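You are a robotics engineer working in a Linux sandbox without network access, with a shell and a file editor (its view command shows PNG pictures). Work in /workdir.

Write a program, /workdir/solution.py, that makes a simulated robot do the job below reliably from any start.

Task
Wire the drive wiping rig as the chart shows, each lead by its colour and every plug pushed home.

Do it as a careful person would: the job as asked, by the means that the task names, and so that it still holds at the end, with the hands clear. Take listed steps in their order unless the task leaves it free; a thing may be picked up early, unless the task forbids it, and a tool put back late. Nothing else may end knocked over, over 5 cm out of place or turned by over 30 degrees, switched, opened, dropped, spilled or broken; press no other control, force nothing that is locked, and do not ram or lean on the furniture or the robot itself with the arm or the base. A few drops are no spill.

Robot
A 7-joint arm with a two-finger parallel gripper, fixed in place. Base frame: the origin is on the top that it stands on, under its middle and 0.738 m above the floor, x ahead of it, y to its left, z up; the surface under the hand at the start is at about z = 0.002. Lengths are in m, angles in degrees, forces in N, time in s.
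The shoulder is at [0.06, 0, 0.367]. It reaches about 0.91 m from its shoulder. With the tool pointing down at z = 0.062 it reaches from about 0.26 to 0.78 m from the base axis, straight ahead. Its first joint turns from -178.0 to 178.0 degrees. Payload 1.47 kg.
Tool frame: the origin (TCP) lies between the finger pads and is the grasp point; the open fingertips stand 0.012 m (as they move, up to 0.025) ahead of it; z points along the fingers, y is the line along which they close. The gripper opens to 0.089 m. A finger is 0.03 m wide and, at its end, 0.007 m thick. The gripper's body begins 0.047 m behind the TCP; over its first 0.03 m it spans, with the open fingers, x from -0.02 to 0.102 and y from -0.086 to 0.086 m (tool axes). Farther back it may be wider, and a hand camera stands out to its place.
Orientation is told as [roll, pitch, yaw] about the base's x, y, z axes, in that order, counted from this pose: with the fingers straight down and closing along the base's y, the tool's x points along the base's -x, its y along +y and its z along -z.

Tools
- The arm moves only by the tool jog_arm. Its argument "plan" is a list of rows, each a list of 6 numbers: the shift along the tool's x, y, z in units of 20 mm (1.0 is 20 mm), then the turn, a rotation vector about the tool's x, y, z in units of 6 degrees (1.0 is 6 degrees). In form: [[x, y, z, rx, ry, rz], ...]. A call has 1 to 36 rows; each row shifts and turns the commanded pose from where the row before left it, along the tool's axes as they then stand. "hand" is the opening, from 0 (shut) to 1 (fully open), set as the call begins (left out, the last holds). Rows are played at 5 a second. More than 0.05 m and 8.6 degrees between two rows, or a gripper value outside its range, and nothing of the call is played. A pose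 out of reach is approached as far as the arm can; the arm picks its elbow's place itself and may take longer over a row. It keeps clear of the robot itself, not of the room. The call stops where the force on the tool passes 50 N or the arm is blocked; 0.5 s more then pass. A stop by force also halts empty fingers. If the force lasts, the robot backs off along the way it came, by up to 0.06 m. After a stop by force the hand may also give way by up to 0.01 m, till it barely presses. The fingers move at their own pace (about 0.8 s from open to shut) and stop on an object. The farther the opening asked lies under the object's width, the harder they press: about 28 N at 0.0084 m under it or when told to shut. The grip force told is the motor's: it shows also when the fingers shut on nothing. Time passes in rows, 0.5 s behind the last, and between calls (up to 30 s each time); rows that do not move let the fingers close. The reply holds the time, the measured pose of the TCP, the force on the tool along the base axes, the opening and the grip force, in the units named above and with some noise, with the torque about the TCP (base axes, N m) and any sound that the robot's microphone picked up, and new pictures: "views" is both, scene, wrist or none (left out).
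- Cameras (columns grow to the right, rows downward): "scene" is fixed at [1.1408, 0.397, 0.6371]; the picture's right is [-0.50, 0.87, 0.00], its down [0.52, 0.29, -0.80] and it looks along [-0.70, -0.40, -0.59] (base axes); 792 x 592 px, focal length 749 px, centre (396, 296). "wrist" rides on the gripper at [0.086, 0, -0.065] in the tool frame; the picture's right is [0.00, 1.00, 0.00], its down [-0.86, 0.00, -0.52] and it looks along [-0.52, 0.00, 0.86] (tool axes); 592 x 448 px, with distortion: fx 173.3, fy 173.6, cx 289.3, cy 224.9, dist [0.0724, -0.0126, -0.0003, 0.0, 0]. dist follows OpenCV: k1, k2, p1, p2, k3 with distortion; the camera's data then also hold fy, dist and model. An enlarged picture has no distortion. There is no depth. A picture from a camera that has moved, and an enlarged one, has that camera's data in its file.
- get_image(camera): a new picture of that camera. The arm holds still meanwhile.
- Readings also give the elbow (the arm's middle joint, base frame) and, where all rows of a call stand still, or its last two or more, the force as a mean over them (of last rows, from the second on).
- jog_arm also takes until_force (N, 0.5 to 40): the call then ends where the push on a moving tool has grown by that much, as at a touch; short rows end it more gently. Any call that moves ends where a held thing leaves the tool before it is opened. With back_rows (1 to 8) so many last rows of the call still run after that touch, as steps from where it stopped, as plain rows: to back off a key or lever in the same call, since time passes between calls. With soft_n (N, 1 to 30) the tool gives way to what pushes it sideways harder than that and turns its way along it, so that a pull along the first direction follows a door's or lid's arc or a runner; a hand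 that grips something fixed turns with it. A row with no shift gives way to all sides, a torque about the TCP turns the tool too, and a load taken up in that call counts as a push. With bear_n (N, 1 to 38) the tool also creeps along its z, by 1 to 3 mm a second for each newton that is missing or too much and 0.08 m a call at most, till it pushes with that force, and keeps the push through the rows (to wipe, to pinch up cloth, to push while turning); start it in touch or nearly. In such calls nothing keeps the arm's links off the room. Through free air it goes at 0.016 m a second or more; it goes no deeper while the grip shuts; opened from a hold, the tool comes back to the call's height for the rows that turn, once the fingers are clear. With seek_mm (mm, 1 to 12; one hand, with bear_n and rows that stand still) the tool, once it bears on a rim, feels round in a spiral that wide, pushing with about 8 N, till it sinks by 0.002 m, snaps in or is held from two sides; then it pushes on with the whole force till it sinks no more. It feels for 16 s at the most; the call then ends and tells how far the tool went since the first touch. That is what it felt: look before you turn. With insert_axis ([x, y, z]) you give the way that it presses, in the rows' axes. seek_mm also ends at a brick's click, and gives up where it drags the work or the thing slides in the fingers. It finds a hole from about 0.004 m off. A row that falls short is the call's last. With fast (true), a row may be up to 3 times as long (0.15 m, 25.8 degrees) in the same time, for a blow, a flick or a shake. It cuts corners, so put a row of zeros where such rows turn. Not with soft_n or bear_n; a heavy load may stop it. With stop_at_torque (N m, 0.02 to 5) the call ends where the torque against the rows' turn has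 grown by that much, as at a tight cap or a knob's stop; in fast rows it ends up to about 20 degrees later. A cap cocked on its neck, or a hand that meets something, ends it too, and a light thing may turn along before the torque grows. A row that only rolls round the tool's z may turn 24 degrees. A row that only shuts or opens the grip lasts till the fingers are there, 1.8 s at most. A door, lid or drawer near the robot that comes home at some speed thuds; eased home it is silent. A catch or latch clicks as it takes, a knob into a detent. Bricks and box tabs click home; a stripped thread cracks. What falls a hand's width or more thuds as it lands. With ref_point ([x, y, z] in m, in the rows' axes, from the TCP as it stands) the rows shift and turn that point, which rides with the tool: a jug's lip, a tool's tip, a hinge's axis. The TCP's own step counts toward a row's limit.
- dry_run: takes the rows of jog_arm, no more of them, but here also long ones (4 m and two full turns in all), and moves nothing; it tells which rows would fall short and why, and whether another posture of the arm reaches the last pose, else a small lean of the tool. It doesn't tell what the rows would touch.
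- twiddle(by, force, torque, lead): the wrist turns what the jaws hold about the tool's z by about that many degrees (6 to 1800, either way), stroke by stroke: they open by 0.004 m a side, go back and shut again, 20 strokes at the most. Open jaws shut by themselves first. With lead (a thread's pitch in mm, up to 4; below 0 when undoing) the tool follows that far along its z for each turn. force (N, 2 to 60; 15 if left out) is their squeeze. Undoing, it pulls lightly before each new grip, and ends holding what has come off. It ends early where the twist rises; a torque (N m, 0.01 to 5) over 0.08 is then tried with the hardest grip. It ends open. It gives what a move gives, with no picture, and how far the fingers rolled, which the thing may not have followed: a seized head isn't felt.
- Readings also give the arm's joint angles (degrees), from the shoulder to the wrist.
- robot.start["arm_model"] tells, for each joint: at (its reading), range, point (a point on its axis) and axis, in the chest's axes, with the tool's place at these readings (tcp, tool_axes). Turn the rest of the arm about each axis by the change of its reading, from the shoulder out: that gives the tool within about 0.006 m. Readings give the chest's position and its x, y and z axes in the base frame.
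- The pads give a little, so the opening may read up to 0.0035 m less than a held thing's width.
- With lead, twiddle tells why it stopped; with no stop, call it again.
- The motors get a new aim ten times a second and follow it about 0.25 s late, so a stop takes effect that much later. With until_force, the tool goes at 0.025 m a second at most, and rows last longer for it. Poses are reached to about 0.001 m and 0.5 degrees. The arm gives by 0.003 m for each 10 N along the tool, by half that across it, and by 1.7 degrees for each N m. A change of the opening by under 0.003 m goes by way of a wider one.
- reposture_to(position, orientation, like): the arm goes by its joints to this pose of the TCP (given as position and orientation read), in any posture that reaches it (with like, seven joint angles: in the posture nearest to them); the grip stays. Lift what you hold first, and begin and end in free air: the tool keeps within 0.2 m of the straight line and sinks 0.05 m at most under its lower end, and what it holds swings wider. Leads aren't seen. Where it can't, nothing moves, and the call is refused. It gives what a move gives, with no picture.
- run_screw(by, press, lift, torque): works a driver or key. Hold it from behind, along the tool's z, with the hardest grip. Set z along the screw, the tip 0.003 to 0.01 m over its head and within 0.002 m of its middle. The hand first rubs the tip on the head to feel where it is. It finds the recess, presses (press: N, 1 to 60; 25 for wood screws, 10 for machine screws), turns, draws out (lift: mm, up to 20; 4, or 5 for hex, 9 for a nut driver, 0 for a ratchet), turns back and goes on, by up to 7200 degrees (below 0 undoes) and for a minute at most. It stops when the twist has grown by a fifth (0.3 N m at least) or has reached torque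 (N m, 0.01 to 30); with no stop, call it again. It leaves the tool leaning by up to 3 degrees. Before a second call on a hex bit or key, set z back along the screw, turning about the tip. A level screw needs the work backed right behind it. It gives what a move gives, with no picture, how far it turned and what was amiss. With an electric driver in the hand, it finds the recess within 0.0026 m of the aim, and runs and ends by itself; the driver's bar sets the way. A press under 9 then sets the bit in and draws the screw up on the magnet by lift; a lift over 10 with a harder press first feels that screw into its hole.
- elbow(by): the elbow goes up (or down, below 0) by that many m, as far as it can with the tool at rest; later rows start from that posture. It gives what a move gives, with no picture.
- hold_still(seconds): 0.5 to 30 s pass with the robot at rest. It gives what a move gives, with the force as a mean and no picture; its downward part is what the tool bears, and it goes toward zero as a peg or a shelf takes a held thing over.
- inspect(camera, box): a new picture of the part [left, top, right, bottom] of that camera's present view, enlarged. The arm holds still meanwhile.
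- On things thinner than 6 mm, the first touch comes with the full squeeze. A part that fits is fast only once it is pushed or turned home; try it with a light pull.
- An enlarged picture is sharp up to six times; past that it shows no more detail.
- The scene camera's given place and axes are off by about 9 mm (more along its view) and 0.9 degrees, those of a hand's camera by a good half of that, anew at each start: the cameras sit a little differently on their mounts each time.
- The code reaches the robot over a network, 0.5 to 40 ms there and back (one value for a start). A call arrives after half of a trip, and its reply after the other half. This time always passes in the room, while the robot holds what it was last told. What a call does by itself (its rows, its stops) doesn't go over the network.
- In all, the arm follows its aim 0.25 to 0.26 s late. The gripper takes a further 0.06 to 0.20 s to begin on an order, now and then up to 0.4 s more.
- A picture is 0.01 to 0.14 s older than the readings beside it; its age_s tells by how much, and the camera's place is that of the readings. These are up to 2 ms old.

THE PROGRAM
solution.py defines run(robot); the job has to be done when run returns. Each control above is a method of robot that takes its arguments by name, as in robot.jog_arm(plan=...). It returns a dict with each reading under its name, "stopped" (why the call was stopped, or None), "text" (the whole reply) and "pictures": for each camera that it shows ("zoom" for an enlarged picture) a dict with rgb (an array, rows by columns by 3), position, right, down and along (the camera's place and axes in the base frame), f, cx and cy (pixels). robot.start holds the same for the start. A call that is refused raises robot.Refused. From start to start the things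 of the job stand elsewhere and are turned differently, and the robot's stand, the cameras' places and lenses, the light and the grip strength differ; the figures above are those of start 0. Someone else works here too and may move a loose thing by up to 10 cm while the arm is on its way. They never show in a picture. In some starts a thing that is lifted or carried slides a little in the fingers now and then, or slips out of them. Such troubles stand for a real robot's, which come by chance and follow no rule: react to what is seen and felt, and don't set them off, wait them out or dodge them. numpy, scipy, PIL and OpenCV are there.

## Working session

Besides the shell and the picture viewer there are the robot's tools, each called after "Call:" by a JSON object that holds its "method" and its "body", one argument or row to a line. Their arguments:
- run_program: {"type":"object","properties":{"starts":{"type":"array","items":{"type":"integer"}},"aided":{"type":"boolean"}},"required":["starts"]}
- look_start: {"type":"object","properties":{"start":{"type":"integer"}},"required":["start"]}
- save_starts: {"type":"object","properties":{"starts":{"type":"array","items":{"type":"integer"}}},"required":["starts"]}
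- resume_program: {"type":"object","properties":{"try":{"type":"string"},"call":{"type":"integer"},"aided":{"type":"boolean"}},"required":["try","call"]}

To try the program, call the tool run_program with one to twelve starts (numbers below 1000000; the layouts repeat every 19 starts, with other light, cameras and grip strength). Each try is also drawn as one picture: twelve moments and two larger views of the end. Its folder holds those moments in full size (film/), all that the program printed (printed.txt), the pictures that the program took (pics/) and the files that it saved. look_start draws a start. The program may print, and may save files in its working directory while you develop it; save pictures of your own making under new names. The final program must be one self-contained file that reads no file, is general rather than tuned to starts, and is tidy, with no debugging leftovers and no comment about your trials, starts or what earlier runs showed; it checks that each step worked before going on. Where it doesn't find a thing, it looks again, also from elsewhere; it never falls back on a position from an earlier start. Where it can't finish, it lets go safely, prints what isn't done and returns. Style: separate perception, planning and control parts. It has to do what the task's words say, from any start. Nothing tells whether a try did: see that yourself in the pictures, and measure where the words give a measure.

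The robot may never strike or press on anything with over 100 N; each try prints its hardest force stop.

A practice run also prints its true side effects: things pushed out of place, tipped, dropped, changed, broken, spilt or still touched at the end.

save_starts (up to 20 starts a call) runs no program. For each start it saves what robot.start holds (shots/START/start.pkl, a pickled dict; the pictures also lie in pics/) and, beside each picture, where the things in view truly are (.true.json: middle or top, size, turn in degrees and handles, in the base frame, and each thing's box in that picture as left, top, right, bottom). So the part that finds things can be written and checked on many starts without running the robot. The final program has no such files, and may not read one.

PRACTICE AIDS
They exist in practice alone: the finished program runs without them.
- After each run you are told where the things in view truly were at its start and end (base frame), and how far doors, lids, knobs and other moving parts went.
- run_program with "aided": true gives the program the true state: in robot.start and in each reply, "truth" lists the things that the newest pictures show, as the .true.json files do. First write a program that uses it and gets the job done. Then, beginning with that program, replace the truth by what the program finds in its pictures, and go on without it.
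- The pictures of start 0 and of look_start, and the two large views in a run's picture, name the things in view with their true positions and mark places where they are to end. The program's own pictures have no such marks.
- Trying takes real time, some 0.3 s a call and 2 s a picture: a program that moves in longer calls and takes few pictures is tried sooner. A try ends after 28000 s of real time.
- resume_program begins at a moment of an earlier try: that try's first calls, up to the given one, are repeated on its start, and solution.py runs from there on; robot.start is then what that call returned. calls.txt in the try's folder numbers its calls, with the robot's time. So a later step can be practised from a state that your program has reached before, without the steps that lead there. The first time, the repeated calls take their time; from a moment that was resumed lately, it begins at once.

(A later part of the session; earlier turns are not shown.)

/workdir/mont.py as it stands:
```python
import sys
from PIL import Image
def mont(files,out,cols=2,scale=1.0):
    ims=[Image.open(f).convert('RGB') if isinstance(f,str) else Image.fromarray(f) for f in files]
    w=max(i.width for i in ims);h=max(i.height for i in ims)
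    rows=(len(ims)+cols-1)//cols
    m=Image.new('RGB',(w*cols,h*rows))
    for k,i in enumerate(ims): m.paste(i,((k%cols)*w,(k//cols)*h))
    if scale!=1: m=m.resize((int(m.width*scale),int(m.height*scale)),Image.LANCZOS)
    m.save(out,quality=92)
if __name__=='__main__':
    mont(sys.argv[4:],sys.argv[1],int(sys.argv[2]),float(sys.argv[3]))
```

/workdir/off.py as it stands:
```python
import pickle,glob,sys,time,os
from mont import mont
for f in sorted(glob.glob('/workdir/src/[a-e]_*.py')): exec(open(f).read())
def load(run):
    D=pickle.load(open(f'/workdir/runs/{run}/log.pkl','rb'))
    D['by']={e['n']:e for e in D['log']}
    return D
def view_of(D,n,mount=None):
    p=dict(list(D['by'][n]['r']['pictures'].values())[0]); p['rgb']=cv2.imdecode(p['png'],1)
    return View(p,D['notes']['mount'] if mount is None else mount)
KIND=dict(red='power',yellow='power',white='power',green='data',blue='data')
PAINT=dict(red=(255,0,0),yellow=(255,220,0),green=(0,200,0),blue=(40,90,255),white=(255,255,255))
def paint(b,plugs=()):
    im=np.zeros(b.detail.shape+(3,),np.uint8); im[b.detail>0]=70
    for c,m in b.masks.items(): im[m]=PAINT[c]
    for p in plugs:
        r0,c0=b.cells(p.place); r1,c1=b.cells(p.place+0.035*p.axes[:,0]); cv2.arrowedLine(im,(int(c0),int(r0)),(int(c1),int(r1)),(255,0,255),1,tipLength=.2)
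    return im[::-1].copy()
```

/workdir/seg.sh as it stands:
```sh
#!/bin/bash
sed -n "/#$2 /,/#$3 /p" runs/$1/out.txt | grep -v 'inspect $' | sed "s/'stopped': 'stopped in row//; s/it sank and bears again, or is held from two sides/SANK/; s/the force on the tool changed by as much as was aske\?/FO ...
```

Call:
{"method": "run_program", "body": {
  "starts": [475000,475020,475060,475100,475160,475200,475240,475280,475140,475220,475040,475340]
}}

```text
start 475000: the program ran to its end; ended at 461 s after 251 calls; force stops 0; side effects: none; picture: runs/032_start475000/film.png
truly, at the start (base frame, m): green data lead middle [0.698, 0.131, 0.005]; green lead plug middle [0.798, 0.043, 0.01], turned -148.0 degrees; green lead plug middle [0.733, 0.003, 0.01], turned -148.0 degrees; yellow power lead middle [0.742, 0.07, 0.012]; yellow lead plug middle [0.715, -0.057, 0.01], turned 152.0 degrees; yellow lead plug middle [0.648, -0.022, 0.01], turned 152.0 degrees; red power lead middle [0.564, 0.11, 0.005]; red lead plug middle [0.56, -0.023, 0.01], turned 162.0 degrees; red lead plug middle [0.487, 0.001, 0.01], turned 162.0 degrees; blue data lead middle [0.324, 0.115, 0.005]; blue lead plug middle [0.411, 0.014, 0.01], turned -156.0 degrees; blue lead plug middle [0.341, -0.017, 0.01], turned -156.0 degrees; white power lead middle [0.305, 0.156, 0.005]; white lead plug middle [0.29, 0.024, 0.01], turned 157.0 degrees; white lead plug middle [0.22, 0.054, 0.01], turned 157.0 degrees
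truly, at the end (base frame, m): green data lead middle [0.611, -0.008, 0.028]; green lead plug middle [0.702, -0.101, 0.038], turned -177.0 degrees; green lead plug middle [0.633, -0.101, 0.038], turned -180.0 degrees; yellow power lead middle [0.604, 0.0, 0.022]; yellow lead plug middle [0.747, -0.102, 0.038], turned -179.0 degrees; yellow lead plug middle [0.459, -0.102, 0.038], turned 180.0 degrees; red power lead middle [0.518, 0.023, 0.016]; red lead plug middle [0.557, -0.102, 0.038], turned -180.0 degrees; red lead plug middle [0.497, -0.102, 0.038], turned -179.0 degrees; blue data lead middle [0.467, 0.012, 0.021]; blue lead plug middle [0.595, -0.101, 0.038], turned -180.0 degrees; blue lead plug middle [0.351, -0.101, 0.038], turned 180.0 degrees; white power lead middle [0.393, 0.016, 0.019]; white lead plug middle [0.421, -0.102, 0.038], turned 179.0 degrees; white lead plug middle [0.307, -0.102, 0.038], turned 179.0 degrees; wiring chart middle [0.513, -0.372, 0.135], turned -179.0 degrees
Setback: the cables over the white plug do not give way.
Setback: the cables over the white plug do not give way.
All ten plugs are home.

start 475020: the program ran to its end; ended at 428 s after 234 calls; force stops 0; side effects: none; picture: runs/032_start475020/film.png
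truly, at the start (base frame, m): green data lead middle [0.573, -0.549, 0.005]; green lead plug middle [0.525, -0.673, 0.009], turned 142.0 degrees; green lead plug middle [0.464, -0.626, 0.01], turned 142.0 degrees; yellow power lead middle [0.51, -0.323, 0.005]; yellow lead plug middle [0.456, -0.445, 0.01], turned 140.0 degrees; yellow lead plug middle [0.398, -0.396, 0.01], turned 140.0 degrees; red power lead middle [0.461, -0.228, 0.005]; red lead plug middle [0.378, -0.332, 0.01], turned 125.0 degrees; red lead plug middle [0.334, -0.269, 0.01], turned 125.0 degrees; blue data lead middle [0.332, -0.099, 0.007]; blue lead plug middle [0.305, -0.227, 0.01], turned 150.0 degrees; blue lead plug middle [0.239, -0.189, 0.01], turned 150.0 degrees; white power lead middle [0.418, -0.054, -0.002]; white lead plug middle [0.333, -0.156, 0.01], turned 124.0 degrees; white lead plug middle [0.291, -0.093, 0.01], turned 124.0 degrees; wiring chart middle [0.063, -0.521, 0.135], turned 137.0 degrees
truly, at the end (base frame, m): green data lead middle [0.479, -0.376, 0.019]; green lead plug middle [0.426, -0.498, 0.038], turned 135.0 degrees; green lead plug middle [0.376, -0.448, 0.038], turned 135.0 degrees; yellow power lead middle [0.429, -0.354, 0.023]; yellow lead plug middle [0.456, -0.529, 0.038], turned 136.0 degrees; yellow lead plug middle [0.253, -0.326, 0.038], turned 135.0 degrees; red power lead middle [0.382, -0.279, 0.018]; red lead plug middle [0.322, -0.395, 0.038], turned 135.0 degrees; red lead plug middle [0.28, -0.352, 0.038], turned 135.0 degrees; blue data lead middle [0.341, -0.253, 0.022]; blue lead plug middle [0.349, -0.422, 0.038], turned 135.0 degrees; blue lead plug middle [0.177, -0.249, 0.038], turned 135.0 degrees; white power lead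 middle [0.277, -0.172, 0.019]; white lead plug middle [0.226, -0.299, 0.038], turned 135.0 degrees; white lead plug middle [0.145, -0.218, 0.038], turned 135.0 degrees; wiring chart middle [0.063, -0.521, 0.135], turned 137.0 degrees
truly, parts that move: parts box lid flap turns from 90 (shut) to 0 (open) degrees: 0 at the start, 0 to 0 on the way, 0 at the end
All ten plugs are home.

start 475060: the program ran to its end; ended at 456 s after 259 calls; force stops 0; side effects: none; picture: runs/032_start475060/film.png
truly, at the start (base frame, m): green data lead middle [0.783, 0.113, 0.005]; green lead plug middle [0.831, -0.011, 0.01], turned -176.0 degrees; green lead plug middle [0.755, -0.016, 0.01], turned -176.0 degrees; yellow power lead middle [0.665, 0.144, 0.005]; yellow lead plug middle [0.668, 0.011, 0.01], turned 165.0 degrees; yellow lead plug middle [0.595, 0.031, 0.01], turned 165.0 degrees; red power lead middle [0.451, 0.165, 0.005]; red lead plug middle [0.546, 0.072, 0.01], turned -151.0 degrees; red lead plug middle [0.48, 0.035, 0.01], turned -151.0 degrees; blue data lead middle [0.324, 0.109, 0.005]; blue lead plug middle [0.352, -0.021, 0.01], turned 176.0 degrees; blue lead plug middle [0.276, -0.016, 0.01], turned 174.0 degrees; white power lead middle [0.274, 0.183, 0.006]; white lead plug middle [0.265, 0.052, 0.01], turned 156.0 degrees; white lead plug middle [0.193, 0.076, 0.01], turned 160.0 degrees; wiring chart middle [0.467, -0.325, 0.135], turned 178.0 degrees
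truly, at the end (base frame, m): green data lead middle [0.603, 0.073, 0.018]; green lead plug middle [0.653, -0.051, 0.038], turned -179.0 degrees; green lead plug middle [0.583, -0.051, 0.038], turned -180.0 degrees; yellow power lead middle [0.554, 0.053, 0.023]; yellow lead plug middle [0.697, -0.052, 0.038], turned -179.0 degrees; yellow lead plug middle [0.409, -0.052, 0.038], turned -180.0 degrees; red power lead middle [0.467, 0.073, 0.017]; red lead plug middle [0.507, -0.052, 0.038], turned -179.0 degrees; red lead plug middle [0.447, -0.052, 0.038], turned -179.0 degrees; blue data lead middle [0.422, 0.062, 0.022]; blue lead plug middle [0.545, -0.051, 0.038], turned -179.0 degrees; blue lead plug middle [0.301, -0.051, 0.038], turned 180.0 degrees; white power lead middle [0.318, 0.074, 0.02]; white lead plug middle [0.371, -0.052, 0.038], turned -180.0 degrees; white lead plug middle [0.257, -0.052, 0.038], turned -180.0 degrees; wiring chart middle [0.467, -0.325, 0.135], turned 178.0 degrees
All ten plugs are home.

start 475100: the program ran to its end; ended at 383 s after 225 calls; force stops 0; side effects: none; picture: runs/032_start475100/film.png
truly, at the start (base frame, m): green data lead middle [0.757, 0.127, 0.005]; green lead plug middle [0.8, 0.0, 0.01], turned -178.0 degrees; green lead plug middle [0.724, -0.002, 0.01], turned -178.0 degrees; yellow power lead middle [0.716, 0.065, 0.006]; yellow lead plug middle [0.715, -0.062, 0.01], turned 166.0 degrees; yellow lead plug middle [0.641, -0.043, 0.01], turned 166.0 degrees; red power lead middle [0.549, 0.086, 0.005]; red lead plug middle [0.561, -0.046, 0.01], turned 169.0 degrees; red lead plug middle [0.487, -0.032, 0.01], turned 169.0 degrees; blue data lead middle [0.419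, 0.081, 0.005]; blue lead plug middle [0.429, -0.052, 0.01], turned 167.0 degrees; blue lead plug middle [0.355, -0.035, 0.01], turned 167.0 degrees; white power lead middle [0.23, 0.102, 0.005]; white lead plug middle [0.297, -0.013, 0.01], turned -167.0 degrees; white lead plug middle [0.223, -0.031, 0.01], turned -167.0 degrees; wiring chart middle [0.548, -0.366, 0.135], turned 178.0 degrees
truly, at the end (base frame, m): green data lead middle [0.679, 0.024, 0.018]; green lead plug middle [0.703, -0.101, 0.038], turned 180.0 degrees; green lead plug middle [0.633, -0.101, 0.037], turned -179.0 degrees; yellow power lead middle [0.609, 0.001, 0.023]; yellow lead plug middle [0.746, -0.101, 0.038], turned -177.0 degrees; yellow lead plug middle [0.459, -0.102, 0.038], turned 179.0 degrees; red power lead middle [0.519, 0.023, 0.018]; red lead plug middle [0.557, -0.102, 0.038], turned -180.0 degrees; red lead plug middle [0.497, -0.102, 0.038], turned -180.0 degrees; blue data lead middle [0.472, 0.012, 0.021]; blue lead plug middle [0.595, -0.101, 0.038], turned -179.0 degrees; blue lead plug middle [0.351, -0.101, 0.038], turned 179.0 degrees; white power lead middle [0.368, 0.024, 0.02]; white lead plug middle [0.421, -0.102, 0.038], turned -180.0 degrees; white lead plug middle [0.307, -0.102, 0.038], turned -180.0 degrees; wiring chart middle [0.548, -0.366, 0.135], turned 178.0 degrees
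All ten plugs are home.

start 475160: the program ran to its end; ended at 547 s after 289 calls; force stops 0; side effects: none; picture: runs/032_start475160/film.png
truly, at the start (base frame, m): green data lead middle [0.752, 0.025, 0.005]; green lead plug middle [0.858, -0.056, 0.009], turned -144.0 degrees; green lead plug middle [0.796, -0.1, 0.01], turned -144.0 degrees; yellow power lead middle [0.643, 0.149, 0.005]; yellow lead plug middle [0.642, 0.016, 0.01], turned 163.0 degrees; yellow lead plug middle [0.57, 0.038, 0.01], turned 163.0 degrees; red power lead middle [0.507, 0.154, 0.005]; red lead plug middle [0.522, 0.022, 0.01], turned 170.0 degrees; red lead plug middle [0.447, 0.035, 0.01], turned 170.0 degrees; blue data lead middle [0.32, 0.165, 0.005]; blue lead plug middle [0.372, 0.071, 0.01], turned -143.0 degrees; blue lead plug middle [0.311, 0.026, 0.01], turned -143.0 degrees; white power lead middle [0.253, 0.233, 0.002]; white lead plug middle [0.263, 0.101, 0.01], turned 168.0 degrees; white lead plug middle [0.189, 0.116, 0.01], turned 168.0 degrees
truly, at the end (base frame, m): green data lead middle [0.613, 0.074, 0.019]; green lead plug middle [0.653, -0.051, 0.038], turned 180.0 degrees; green lead plug middle [0.583, -0.051, 0.038], turned 180.0 degrees; yellow power lead middle [0.554, 0.052, 0.022]; yellow lead plug middle [0.697, -0.052, 0.038], turned -179.0 degrees; yellow lead plug middle [0.409, -0.052, 0.038], turned -180.0 degrees; red power lead middle [0.467, 0.073, 0.016]; red lead plug middle [0.507, -0.052, 0.038], turned -180.0 degrees; red lead plug middle [0.447, -0.052, 0.038], turned -179.0 degrees; blue data lead middle [0.435, 0.059, 0.019]; blue lead plug middle [0.545, -0.051, 0.038], turned -179.0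 degrees; blue lead plug middle [0.301, -0.051, 0.038], turned 180.0 degrees; white power lead middle [0.318, 0.074, 0.018]; white lead plug middle [0.371, -0.052, 0.038], turned -180.0 degrees; white lead plug middle [0.257, -0.052, 0.038], turned 180.0 degrees; wiring chart middle [0.441, -0.317, 0.135], turned 177.0 degrees
truly, parts that move: parts box lid flap turns from 90 (shut) to 0 (open) degrees: 0 at the start, 0 to 0 on the way, 0 at the end
Setback: the blue plug has moved.
The blue plug in socket 7 is seated anew.
All ten plugs are home.

start 475200: the program ran to its end; ended at 395 s after 225 calls; force stops 0; side effects: none; picture: runs/032_start475200/film.png
truly, at the start (base frame, m): green data lead middle [0.673, 0.206, 0.005]; green lead plug middle [0.752, 0.095, 0.01], turned -159.0 degrees; green lead plug middle [0.691, 0.083, 0.01], turned -150.0 degrees; yellow power lead middle [0.61, 0.12, 0.006]; yellow lead plug middle [0.684, 0.011, 0.01], turned -161.0 degrees; yellow lead plug middle [0.611, -0.014, 0.01], turned -163.0 degrees; red power lead middle [0.45, 0.108, 0.009]; red lead plug middle [0.55, 0.025, 0.01], turned -146.0 degrees; red lead plug middle [0.488, -0.018, 0.01], turned -146.0 degrees; blue data lead middle [0.426, 0.187, 0.005]; blue lead plug middle [0.416, 0.054, 0.01], turned 159.0 degrees; blue lead plug middle [0.346, 0.081, 0.01], turned 160.0 degrees; white power lead middle [0.3, 0.128, 0.005]; white lead plug middle [0.315, -0.004, 0.01], turned 172.0 degrees; white lead plug middle [0.24, 0.01, 0.01], turned 169.0 degrees; wiring chart middle [0.461, -0.316, 0.135], turned -176.0 degrees
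truly, at the end (base frame, m): green data lead middle [0.623, 0.048, 0.025]; green lead plug middle [0.703, -0.051, 0.038], turned -179.0 degrees; green lead plug middle [0.633, -0.051, 0.038], turned -180.0 degrees; yellow power lead middle [0.605, 0.053, 0.024]; yellow lead plug middle [0.747, -0.052, 0.038], turned -179.0 degrees; yellow lead plug middle [0.459, -0.052, 0.038], turned 180.0 degrees; red power lead middle [0.526, 0.072, 0.02]; red lead plug middle [0.557, -0.052, 0.038], turned -180.0 degrees; red lead plug middle [0.497, -0.052, 0.038], turned -180.0 degrees; blue data lead middle [0.473, 0.062, 0.024]; blue lead plug middle [0.595, -0.051, 0.038], turned -180.0 degrees; blue lead plug middle [0.351, -0.051, 0.038], turned 179.0 degrees; white power lead middle [0.367, 0.074, 0.019]; white lead plug middle [0.421, -0.052, 0.038], turned -180.0 degrees; white lead plug middle [0.307, -0.052, 0.038], turned -180.0 degrees; wiring chart middle [0.461, -0.316, 0.135], turned -176.0 degrees
truly, parts that move: parts box lid flap turns from 90 (shut) to 0 (open) degrees: 0 at the start, 0 to 0 on the way, 0 at the end
Setback: the blue plug has moved.
All ten plugs are home.

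start 475240: the program ran to its end; ended at 436 s after 239 calls; force stops 0; side effects: none; picture: runs/032_start475240/film.png
truly, at the start (base frame, m): green data lead middle [0.764, -0.003, 0.005]; green lead plug middle [0.848, -0.106, 0.01], turned -158.0 degrees; green lead plug middle [0.778, -0.135, 0.01], turned -158.0 degrees; yellow power lead middle [0.609, 0.035, 0.005]; yellow lead plug middle [0.608, -0.097, 0.01], turned 163.0 degrees; yellow lead plug middle [0.535, -0.075, 0.01], turned 163.0 degrees; red power lead middle [0.677, -0.039, 0.008]; red lead plug middle [0.686, -0.167, 0.01], turned 172.0 degrees; red lead plug middle [0.61, -0.157, 0.01], turned 172.0 degrees; blue data lead middle [0.365, -0.01, 0.005]; blue lead plug middle [0.417, -0.132, 0.01], turned -174.0 degrees; blue lead plug middle [0.341, -0.141, 0.01], turned -174.0 degrees; white power lead middle [0.243, -0.014, 0.005]; white lead plug middle [0.298, -0.135, 0.01], turned -172.0 degrees; white lead plug middle [0.223, -0.145, 0.01], turned -172.0 degrees
truly, at the end (base frame, m): green data lead middle [0.669, -0.076, 0.018]; green lead plug middle [0.703, -0.201, 0.038], turned 180.0 degrees; green lead plug middle [0.633, -0.201, 0.038], turned 180.0 degrees; yellow power lead middle [0.601, -0.097, 0.025]; yellow lead plug middle [0.747, -0.202, 0.038], turned -179.0 degrees; yellow lead plug middle [0.459, -0.202, 0.038], turned -180.0 degrees; red power lead middle [0.484, -0.096, 0.024]; red lead plug middle [0.557, -0.202, 0.038], turned -180.0 degrees; red lead plug middle [0.497, -0.202, 0.038], turned -180.0 degrees; blue data lead middle [0.466, -0.089, 0.019]; blue lead plug middle [0.595, -0.201, 0.038], turned -179.0 degrees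; blue lead plug middle [0.351, -0.201, 0.038], turned 179.0 degrees; white power lead middle [0.369, -0.076, 0.02]; white lead plug middle [0.421, -0.202, 0.038], turned -180.0 degrees; white lead plug middle [0.307, -0.202, 0.038], turned -180.0 degrees
truly, parts that move: parts box lid flap turns from 90 (shut) to 0 (open) degrees: 0 at the start, 0 to 0 on the way, 0 at the end
All ten plugs are home.

start 475280: the program ran to its end; ended at 464 s after 257 calls; force stops 0; side effects: none; picture: runs/032_start475280/film.png
truly, at the start (base frame, m): green data lead middle [0.777, -0.015, 0.005]; green lead plug middle [0.882, -0.097, 0.01], turned -144.0 degrees; green lead plug middle [0.82, -0.141, 0.01], turned -144.0 degrees; yellow power lead middle [0.643, 0.067, 0.006]; yellow lead plug middle [0.693, -0.055, 0.01], turned -173.0 degrees; yellow lead plug middle [0.617, -0.063, 0.01], turned -176.0 degrees; red power lead middle [0.544, 0.085, 0.006]; red lead plug middle [0.562, -0.046, 0.01], turned 176.0 degrees; red lead plug middle [0.487, -0.036, 0.01], turned 172.0 degrees; blue data lead middle [0.336, 0.11, 0.005]; blue lead plug middle [0.434, 0.021, 0.01], turned -149.0 degrees; blue lead plug middle [0.369, -0.018, 0.01], turned -149.0 degrees; white power lead middle [0.236, 0.163, 0.005]; white lead plug middle [0.298, 0.047, 0.01], turned -173.0 degrees; white lead plug middle [0.215, 0.028, 0.01], turned -175.0 degrees
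truly, at the end (base frame, m): green data lead middle [0.652, 0.022, 0.018]; green lead plug middle [0.703, -0.101, 0.038], turned -180.0 degrees; green lead plug middle [0.633, -0.101, 0.038], turned -179.0 degrees; yellow power lead middle [0.603, 0.003, 0.022]; yellow lead plug middle [0.747, -0.101, 0.038], turned -179.0 degrees; yellow lead plug middle [0.459, -0.101, 0.038], turned 179.0 degrees; red power lead middle [0.528, 0.024, 0.018]; red lead plug middle [0.557, -0.102, 0.038], turned -179.0 degrees; red lead plug middle [0.497, -0.102, 0.038], turned -180.0 degrees; blue data lead middle [0.472, 0.012, 0.022]; blue lead plug middle [0.595, -0.101, 0.038], turned -180.0 degrees; blue lead plug middle [0.351, -0.101, 0.038], turned 179.0 degrees; white power lead middle [0.367, 0.024, 0.019]; white lead plug middle [0.421, -0.102, 0.038], turned -180.0 degrees; white lead plug middle [0.307, -0.102, 0.038], turned -180.0 degrees; wiring chart middle [0.52, -0.366, 0.135], turned -177.0 degrees
All ten plugs are home.

start 475140: the program ran to its end; ended at 441 s after 241 calls; force stops 0; side effects: none; picture: runs/032_start475140/film.png
truly, at the start (base frame, m): green data lead middle [0.637, -0.359, 0.0]; green lead plug middle [0.578, -0.489, 0.01], turned 145.0 degrees; green lead plug middle [0.533, -0.421, 0.01], turned 144.0 degrees; yellow power lead middle [0.573, -0.417, 0.005]; yellow lead plug middle [0.462, -0.493, 0.01], turned 107.0 degrees; yellow lead plug middle [0.441, -0.42, 0.01], turned 110.0 degrees; red power lead middle [0.462, -0.372, 0.005]; red lead plug middle [0.405, -0.492, 0.01], turned 138.0 degrees; red lead plug middle [0.348, -0.441, 0.01], turned 138.0 degrees; blue data lead middle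 [0.449, -0.221, 0.004]; blue lead plug middle [0.393, -0.342, 0.01], turned 139.0 degrees; blue lead plug middle [0.336, -0.292, 0.01], turned 139.0 degrees; white power lead middle [0.338, -0.116, 0.004]; white lead plug middle [0.232, -0.196, 0.01], turned 110.0 degrees; white lead plug middle [0.205, -0.125, 0.01], turned 110.0 degrees
truly, at the end (base frame, m): green data lead middle [0.49, -0.456, 0.019]; green lead plug middle [0.426, -0.569, 0.038], turned 135.0 degrees; green lead plug middle [0.376, -0.519, 0.038], turned 136.0 degrees; yellow power lead middle [0.428, -0.424, 0.023]; yellow lead plug middle [0.456, -0.6, 0.038], turned 136.0 degrees; yellow lead plug middle [0.253, -0.396, 0.038], turned 135.0 degrees; red power lead middle [0.403, -0.375, 0.017]; red lead plug middle [0.322, -0.466, 0.038], turned 135.0 degrees; red lead plug middle [0.28, -0.423, 0.038], turned 135.0 degrees; blue data lead middle [0.345, -0.329, 0.019]; blue lead plug middle [0.349, -0.492, 0.038], turned 135.0 degrees; blue lead plug middle [0.177, -0.32, 0.038], turned 135.0 degrees; white power lead middle [0.269, -0.236, 0.017]; white lead plug middle [0.226, -0.369, 0.038], turned 136.0 degrees; white lead plug middle [0.145, -0.289, 0.038], turned 135.0 degrees
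truly, parts that move: parts box left lid wing turns from 90 (shut) to 0 (open) degrees: 0 at the start, 0 to 0 on the way, 0 at the end; parts box right lid wing turns from 90 (shut) to 0 (open) degrees: 0 at the start, 0 to 0 on the way, 0 at the end
The yellow plug in socket 4 is seated anew.
All ten plugs are home.

start 475220: the program ran to its end; ended at 545 s after 298 calls; force stops 0; side effects: none; picture: runs/032_start475220/film.png
truly, at the start (base frame, m): green data lead middle [0.565, -0.516, 0.005]; green lead plug middle [0.584, -0.647, 0.01], turned 171.0 degrees; green lead plug middle [0.509, -0.636, 0.01], turned 171.0 degrees; yellow power lead middle [0.541, -0.367, 0.006]; yellow lead plug middle [0.485, -0.487, 0.01], turned 138.0 degrees; yellow lead plug middle [0.428, -0.437, 0.01], turned 138.0 degrees; red power lead middle [0.49, -0.366, 0.005]; red lead plug middle [0.432, -0.486, 0.01], turned 138.0 degrees; red lead plug middle [0.376, -0.435, 0.01], turned 138.0 degrees; blue data lead middle [0.365, -0.28, 0.005]; blue lead plug middle [0.246, -0.341, 0.01], turned 100.0 degrees; blue lead plug middle [0.233, -0.266, 0.01], turned 100.0 degrees; white power lead middle [0.279, -0.138, 0.005]; white lead plug middle [0.186, -0.234, 0.01], turned 119.0 degrees; white lead plug middle [0.149, -0.167, 0.01], turned 119.0 degrees; wiring chart middle [0.074, -0.596, 0.135], turned 138.0 degrees
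truly, at the end (base frame, m): green data lead middle [0.464, -0.447, 0.021]; green lead plug middle [0.376, -0.519, 0.038], turned 135.0 degrees; green lead plug middle [0.425, -0.568, 0.038], turned 136.0 degrees; yellow power lead middle [0.429, -0.425, 0.022]; yellow lead plug middle [0.456, -0.6, 0.038], turned 136.0 degrees; yellow lead plug middle [0.253, -0.396, 0.039], turned 136.0 degrees; red power lead middle [0.396, -0.363, 0.017]; red lead plug middle [0.322, -0.466, 0.038], turned 135.0 degrees; red lead plug middle [0.28, -0.423, 0.038], turned 135.0 degrees; blue data lead middle [0.34, -0.324, 0.019]; blue lead plug middle [0.349, -0.492, 0.038], turned 135.0 degrees; blue lead plug middle [0.177, -0.32, 0.038], turned 135.0 degrees; white power lead middle [0.275, -0.242, 0.019]; white lead plug middle [0.226, -0.369, 0.038], turned 135.0 degrees; white lead plug middle [0.145, -0.289, 0.038], turned 135.0 degrees; wiring chart middle [0.074, -0.596, 0.135], turned 138.0 degrees
truly, parts that move: parts box left lid wing turns from 90 (shut) to 0 (open) degrees: 0 at the start, 0 to 0 on the way, 0 at the end
Setback: the yellow plug has moved.
All ten plugs are home.

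start 475040: the program ran to its end; ended at 439 s after 240 calls; force stops 0; side effects: none; picture: runs/032_start475040/film.png
truly, at the start (base frame, m): green data lead middle [0.753, 0.137, 0.005]; green lead plug middle [0.819, 0.021, 0.01], turned -166.0 degrees; green lead plug middle [0.745, 0.004, 0.01], turned -173.0 degrees; yellow power lead middle [0.648, 0.177, 0.005]; yellow lead plug middle [0.669, 0.055, 0.01], turned 173.0 degrees; yellow lead plug middle [0.604, 0.045, 0.01], turned 172.0 degrees; red power lead middle [0.453, 0.136, 0.005]; red lead plug middle [0.547, 0.042, 0.01], turned -152.0 degrees; red lead plug middle [0.481, 0.006, 0.01], turned -152.0 degrees; blue data lead middle [0.456, 0.218, 0.004]; blue lead plug middle [0.53, 0.107, 0.01], turned -163.0 degrees; blue lead plug middle [0.457, 0.085, 0.01], turned -164.0 degrees; white power lead middle [0.241, 0.138, 0.005]; white lead plug middle [0.292, 0.015, 0.01], turned -174.0 degrees; white lead plug middle [0.217, 0.007, 0.01], turned -174.0 degrees; wiring chart middle [0.547, -0.305, 0.135], turned -180.0 degrees
truly, at the end (base frame, m): green data lead middle [0.665, 0.074, 0.019]; green lead plug middle [0.703, -0.051, 0.038], turned 180.0 degrees; green lead plug middle [0.633, -0.051, 0.038], turned -180.0 degrees; yellow power lead middle [0.604, 0.053, 0.024]; yellow lead plug middle [0.747, -0.052, 0.038], turned -179.0 degrees; yellow lead plug middle [0.459, -0.052, 0.038], turned -180.0 degrees; red power lead middle [0.527, 0.074, 0.017]; red lead plug middle [0.557, -0.052, 0.038], turned -180.0 degrees; red lead plug middle [0.497, -0.052, 0.038], turned -180.0 degrees; blue data lead middle [0.473, 0.062, 0.022]; blue lead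 plug middle [0.595, -0.051, 0.038], turned -179.0 degrees; blue lead plug middle [0.351, -0.051, 0.038], turned 179.0 degrees; white power lead middle [0.365, 0.074, 0.019]; white lead plug middle [0.421, -0.052, 0.038], turned -179.0 degrees; white lead plug middle [0.307, -0.052, 0.038], turned -180.0 degrees; wiring chart middle [0.547, -0.305, 0.135], turned -180.0 degrees
truly, parts that move: parts box lid flap turns from 90 (shut) to 0 (open) degrees: 0 at the start, 0 to 0 on the way, 0 at the end
All ten plugs are home.

start 475340: the program ran to its end; ended at 471 s after 263 calls; force stops 0; side effects: none; picture: runs/032_start475340/film.png
truly, at the start (base frame, m): green data lead middle [0.788, 0.051, 0.004]; green lead plug middle [0.817, -0.079, 0.01], turned 176.0 degrees; green lead plug middle [0.741, -0.073, 0.01], turned 176.0 degrees; yellow power lead middle [0.657, -0.028, 0.005]; yellow lead plug middle [0.723, -0.143, 0.01], turned -167.0 degrees; yellow lead plug middle [0.649, -0.16, 0.01], turned -167.0 degrees; red power lead middle [0.514, 0.034, 0.005]; red lead plug middle [0.591, -0.079, 0.01], turned -163.0 degrees; red lead plug middle [0.517, -0.095, 0.01], turned -162.0 degrees; blue data lead middle [0.419, 0.041, 0.005]; blue lead plug middle [0.437, -0.092, 0.01], turned 174.0 degrees; blue lead plug middle [0.363, -0.078, 0.01], turned 170.0 degrees; white power lead middle [0.215, -0.054, 0.005]; white lead plug middle [0.289, -0.165, 0.01], turned -163.0 degrees; white lead plug middle [0.216, -0.187, 0.01], turned -163.0 degrees
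truly, at the end (base frame, m): green data lead middle [0.66, -0.076, 0.02]; green lead plug middle [0.703, -0.201, 0.038], turned -180.0 degrees; green lead plug middle [0.633, -0.201, 0.038], turned -180.0 degrees; yellow power lead middle [0.603, -0.097, 0.023]; yellow lead plug middle [0.747, -0.202, 0.038], turned -179.0 degrees; yellow lead plug middle [0.459, -0.202, 0.038], turned -180.0 degrees; red power lead middle [0.53, -0.076, 0.018]; red lead plug middle [0.557, -0.202, 0.038], turned -180.0 degrees; red lead plug middle [0.497, -0.202, 0.038], turned 178.0 degrees; blue data lead middle [0.479, -0.089, 0.02]; blue lead plug middle [0.595, -0.201, 0.039], turned -178.0 degrees; blue lead plug middle [0.351, -0.201, 0.038], turned 179.0 degrees; white power lead middle [0.362, -0.076, 0.019]; white lead plug middle [0.421, -0.202, 0.038], turned -180.0 degrees; white lead plug middle [0.307, -0.202, 0.038], turned -180.0 degrees
truly, parts that move: parts box lid flap turns from 90 (shut) to 0 (open) degrees: 0 at the start, 0 to 0 on the way, 0 at the end
Setback: the hand was stopped on its way.
All ten plugs are home.
```

View /workdir/runs/032_start475160/film.png

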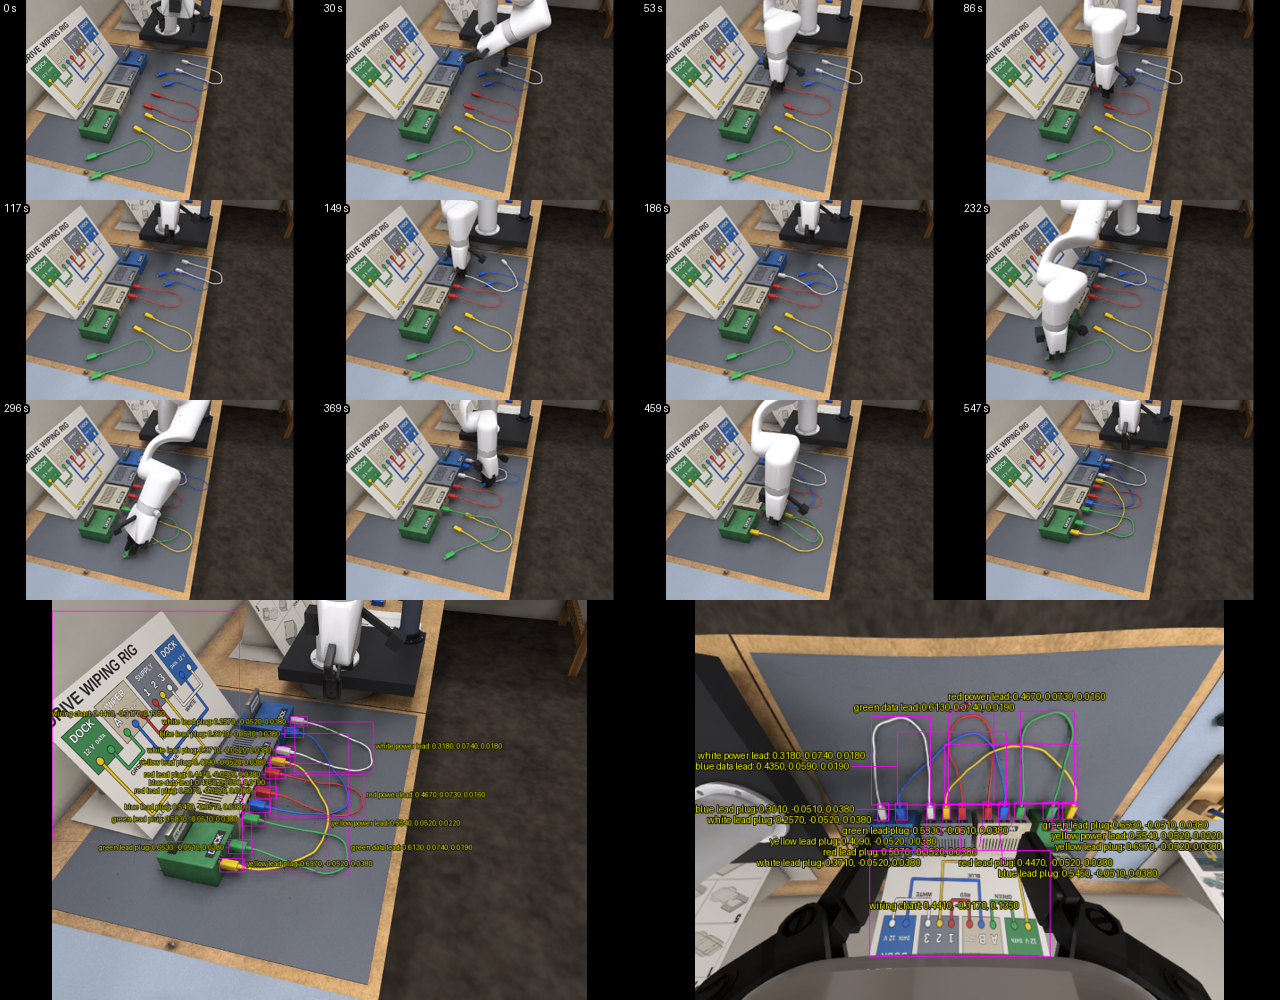

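```bash
cd /workdir; ls runs/032_start475160; head -c 1500 runs/032_start475160/calls.txt; echo; for d in runs/032_*; do echo $d; grep -n -i -E "left the tool|thud|pop|blocked|crack" $d/calls.txt | cut -c1-260; done
```

```text
calls.txt
film
film.png
pics
printed.txt
solution.py
1 3.2 s jog_arm
2 3.9 s jog_arm
3 6.1 s reposture_to
4 8.1 s jog_arm
5 8.1 s inspect
6 17.7 s jog_arm
7 17.8 s inspect
8 20.3 s jog_arm
9 20.4 s inspect
10 22.4 s jog_arm
11 22.5 s inspect
12 24.8 s jog_arm
13 24.8 s inspect
14 26.8 s jog_arm
15 26.8 s inspect
16 30.1 s jog_arm
17 30.1 s inspect
18 32.6 s jog_arm
19 32.6 s inspect
20 35.4 s jog_arm
21 35.4 s inspect
22 41.2 s jog_arm
23 41.2 s inspect
24 43.0 s jog_arm
25 43.1 s inspect
26 44.0 s jog_arm
27 45.8 s jog_arm
28 47.3 s jog_arm
29 49.0 s jog_arm
30 50.8 s jog_arm
31 50.8 s inspect
32 51.7 s jog_arm
33 52.7 s jog_arm
34 70.0 s jog_arm
35 72.8 s jog_arm
36 73.9 s jog_arm
37 74.7 s jog_arm
38 75.6 s jog_arm
39 77.5 s jog_arm
40 77.6 s inspect
41 80.8 s jog_arm
42 80.8 s inspect
43 85.9 s jog_arm
44 86.0 s inspect
45 87.7 s jog_arm
46 87.8 s inspect
47 88.7 s jog_arm
48 90.5 s jog_arm
49 92.0 s jog_arm
50 96.0 s jog_arm
51 99.6 s jog_arm
52 99.6 s inspect
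53 100.5 s jog_arm
54 101.5 s jog_arm
55 109.6 s jog_arm
56 111.0 s jog_arm
57 111.9 s jog_arm
58 114.1 s jog_arm
59 114.1 s inspect
60 117.3 s jog_arm
61 117.4 s inspect
62 122.0 s jog_arm
63 122.1 s inspect
64 123.9 s jog_arm
65 126.2 s jog_arm
66 127.6 s jog_arm
67 127.6 s inspect
68 128.6 s jog_arm
69 130.1 s jog_arm
70 131.6 s jog_arm
71 140.2 s jog_arm
72 143.7 s jog_arm
73 143.8 s inspect
74 144.7 s jog_arm
75 145.7 s jog_arm
76 149.3 s jog_arm
77 150.4 s jog_arm
78 151.3 s jog_arm
79 153.3 s jog_arm
80 153.3 s inspect
81 156.6 s jog_arm
82 156.6 s inspect
83 
runs/032_start475000
runs/032_start475020
runs/032_start475040
runs/032_start475060
runs/032_start475100
runs/032_start475140
runs/032_start475160
runs/032_start475200
runs/032_start475220
runs/032_start475240
runs/032_start475280
runs/032_start475340
```

```bash
cd /workdir && cat runs/032_start475340/printed.txt; ls runs/032_start475340/pics | head -5; ls runs/032_start475340/pics | wc -l; cat pics.py; python3 - <<'E'
import re
for r in ('475340','475160','475140'):
    L=[l.split() for l in open(f'/workdir/runs/032_start{r}/calls.txt')]
    s='';n=0;t0=0
    for l in L:
        dt=float(l[1])-t0; t0=float(l[1])
        if l[3]=='inspect': n+=1; s+=f' [{n}]'
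        else: s+=f' {dt:.0f}'+('' if len(l)==4 else '!'+' '.join(l[4:]))
    print(r,s,'\n')
E
```

```text
Setback: the hand was stopped on its way.
All ten plugs are home.
000_scene.json
000_scene.png
000_wrist.json
000_wrist.png
006_zoom.json
140
from off import *
ims=[]
for a in sys.argv[3:]:
    r,ns=a.split(':'); D=load(r)
    ims+=[view_of(D,int(n),np.zeros(7)).rgb for n in ns.split(',')]
mont(ims,'v/m.jpg',int(sys.argv[1]),float(sys.argv[2]))
475340  3 3 2 2 [1] 10 [2] 2 [3] 2 [4] 2 [5] 2 [6] 3 [7] 2 2 2 [8] 3 [9] 6 [10] 2 [11] 1 1 1 2 2 2 2 [12] 1 4 1 1 2 [13] 3 [14] 6 [15] 2 [16] 1 1 1 2 2 7 3 [17] 1 6 1 1 2 [18] 3 [19] 4 [20] 2 [21] 1 1 1 2 2 6 4 [22] 1 1 4 1 1 2 [23] 3 [24] 4 [25] 2 [26] 1 1 2 2 5 4 [27] 1 1 4 1 1 2 [28] 3 [29] 5 [30] 2 [31] 1 2 2 6 4 [32] 1 4 2 1 2 [33] 3 [34] 4 [35] 2 2 1 2 1 5 1 1 2 [36] 3 [37] 4 [38] 2 3 1 [39] 1 1 1 2 2 3 8 4 [40] 1 1 10 1 1 2 [41] 3 1 [42] 3 [43] 3 [44] 2 [45] 1 1 2 2 4 4 [46] 1 6 1 1 2 [47] 3 [48] 4 [49] 2 [50] 1 1 1 2 2 11 4 [51] 1 1 7 1 1 3 [52] 3 [53] 2 [54] 2 [55] 1 1 1 2 2 8 4 [56] 1 1 1 7 1 1 2 [57] 3 [58] 6 [59] 2 [60] 1 1 2 2 8 2 1 1 5 [61] 3 [62] 4 [63] 2 [64] 1 2 2 6 4 [65] 1 4 1 1 2 [66] 2 [67] 2 [68] 2 2 

475160  3 1 2 2 [1] 10 [2] 2 [3] 2 [4] 2 [5] 2 [6] 3 [7] 2 [8] 3 [9] 6 [10] 2 [11] 1 2 2 2 2 [12] 1 1 17 3 1 1 1 2 [13] 3 [14] 5 [15] 2 [16] 1 2 2 4 4 [17] 1 1 8 1 1 2 [18] 3 [19] 5 [20] 2 2 1 [21] 1 2 2 9 4 [22] 1 1 4 1 1 2 [23] 3 [24] 6 [25] 2 [26] 1 2 2 6 2 1 1 2 2 1 2 [27] 3 [28] 5 [29] 2 [30] 1 2 2 7 4 [31] 1 4 1 1 3 [32] 3 [33] 5 [34] 2 [35] 1 1 2 2 16 3 [36] 1 9 1 1 2 [37] 3 [38] 7 [39] 2 [40] 1 1 2 2 10 2 1 1 4 [41] 3 [42] 4 [43] 2 [44] 1 1 2 2 4 4 [45] 1 4 1 1 2 [46] 3 [47] 4 [48] 2 3 1 [49] 1 2 [50] 3 [51] 4 [52] 2 3 1 [53] 1 [54] 1 2 2 3 11 3 [55] 1 11 1 1 2 [56] 3 [57] 4 [58] 2 [59] 1 1 2 2 5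 4 [60] 1 4 1 1 2 [61] 3 [62] 5 [63] 2 [64] 1 2 2 8 4 [65] 1 4 1 1 2 [66] 3 [67] 3 [68] 2 3 1 [69] 1 2 2 3 10 3 [70] 1 1 1 3 1 1 2 [71] 2 [72] 2 [73] 2 1 2 2 2 1 [74] 1 1 1 4 1 1 2 [75] 2 [76] 2 [77] 1 2 

475140  2 3 3 2 [1] 10 [2] 3 [3] 2 [4] 2 [5] 2 [6] 3 [7] 2 [8] 3 [9] 5 [10] 2 [11] 1 2 1 2 2 [12] 1 3 1 1 2 [13] 3 [14] 5 [15] 2 [16] 1 2 2 6 4 [17] 1 4 1 1 2 [18] 3 [19] 4 [20] 2 [21] 1 2 2 8 4 [22] 1 4 1 1 2 [23] 3 [24] 5 [25] 2 3 1 [26] 1 2 2 3 8 4 [27] 1 4 1 1 2 [28] 3 [29] 3 [30] 2 [31] 1 2 2 8 4 [32] 1 4 1 1 2 [33] 3 [34] 5 [35] 2 2 1 [36] 1 2 2 8 3 [37] 1 8 1 1 2 [38] 3 [39] 3 [40] 2 2 1 [41] 1 2 2 7 3 [42] 1 8 1 1 2 [43] 3 [44] 3 [45] 2 [46] 1 2 2 8 4 [47] 1 4 1 1 2 [48] 3 [49] 4 [50] 2 3 1 [51] 1 [52] 1 2 2 7 4 [53] 1 1 10 2 2 1 [54] 1 8 3 1 1 2 [55] 3 [56] 2 [57] 2 [58] 1 2 2 6 4 [59] 1 4 1 1 2 [60] 2 [61] 2 [62] 2 1 2 2 2 1 [63] 1 3 1 1 2 [64] 2 [65] 2 [66] 2 3 
```

```bash
cd /workdir && python3 - <<'E'
import glob,json,numpy as np
def z(r): return sorted(glob.glob(f'runs/032_start{r}/pics/*_zoom.png'))
a=z(475160); b=z(475140); c=z(475340)
print(len(a),len(b),len(c))
fs=[a[70],a[71],a[72],b[59],b[60],b[61]]
open('/tmp/fs','w').write(' '.join(fs))
for f in c[39:44]:
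    j=json.load(open(f[:-3]+'json')); print(f,j.get('position'),j.get('along'))
E
python3 mont.py v/m.jpg 3 0.7 $(cat /tmp/fs); ./seg.sh 031_start950080 205 222 | cut -c1-220
```

```text
77 66 68
runs/032_start475340/pics/180_zoom.png [0.5937, -0.0848, 0.1205] [0.0031, -0.517, -0.856]
runs/032_start475340/pics/188_zoom.png [0.6826, 0.0075, 0.3005] [0.0002, -0.5138, -0.8579]
runs/032_start475340/pics/191_zoom.png [0.3866, 0.0069, 0.2988] [-0.0013, -0.519, -0.8547]
runs/032_start475340/pics/193_zoom.png [0.6881, 0.0131, 0.2973] [-0.0022, -0.5188, -0.8549]
runs/032_start475340/pics/195_zoom.png [0.6974, -0.0547, 0.1658] [0.1304, -0.5004, -0.8559]
 costs [('w', 0, (-0.17))]
STEP white 0 [-313. 101. 10.] phi -30.0
 #206 travel/pick_up t368 p[227.3 -59.8 105.4] o[-7.9, 0.1, -120.1] F[0.4 0.2 0. ] g24.6 
sight white [217.5 -59.9 10.1] h-115 pitch0.0 roll-0 a0.96
 #208 travel/come_down t370 p[221.1 -59.9 48.9] o[-8.0, -0.1, -115.4] F[ 0.1 -1. 0.7] g24.6 
sight white [217.7 -59.8 10.1] h-115 pitch-0.0 roll-0 a1.00
 #210 settle/line_up t372 p[222.8 -57.4 46.1] o[-8.0, -0.1, -115.3] F[-0.6 -0.8 0.3] g24.6 
 #211 settle/line_up t372 p[222. -57.8 46.8] o[-8.0, -0.1, -115.3] F[-0.3 1.5 -0.8] g24.6 
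 #212 grasp/pick_up t374 p[222.4 -57.1 31.6] o[-8.0, -0.1, -115.3] F[ 0.6 -0.3 -0.9] g24.6 
 #213 grasp/pick_up t376 p[222. -56.9 32. ] o[-8.1, -0.1, -115.3] F[-0.9 0.7 1.5] g15.5 
grip True 15.5
 #214 travel/carry t377 p[223.7 -57.7 32.3] o[-8.0, -0.1, -115.4] F[ 0.4 -0.2 0.2] g15.5 { 1: FORCE'}
 #215 travel/carry t382 p[219.1 -56. 46.4] o[-8.3, 0.2, -115.3] F[0.4 0.5 0. ] g15.5 
 #216 set_down/bring t384 p[223. -57.3 33.7] o[-7.9, -0.1, -115.3] F[ 0. -0.2 0. ] g15.5 
 #217 let_go/set_down t385 p[222.9 -57.2 33.7] o[-7.9, -0.1, -115.3] F[-0.1 -0.1 -0. ] g25.3 
 #218 rise/let_go t386 p[227.1 -60.5 88.6] o[-7.8, -0.2, -115.3] F[ 0.1 -0.2 0.7] g25.3 
Setback: the hand was stopped on its way.
 #219 travel/survey t388 p[390. -30. 235.4] o[-0.1, 0.0, -90.0] F[ 0.3 -0.9 -0.4] g30.6 
 #221 travel/survey t391 p[690.3 -30.6 236.6] o[-0.1, -0.1, -90.0] F[0.3 0.5 0.9] g30.6 
```

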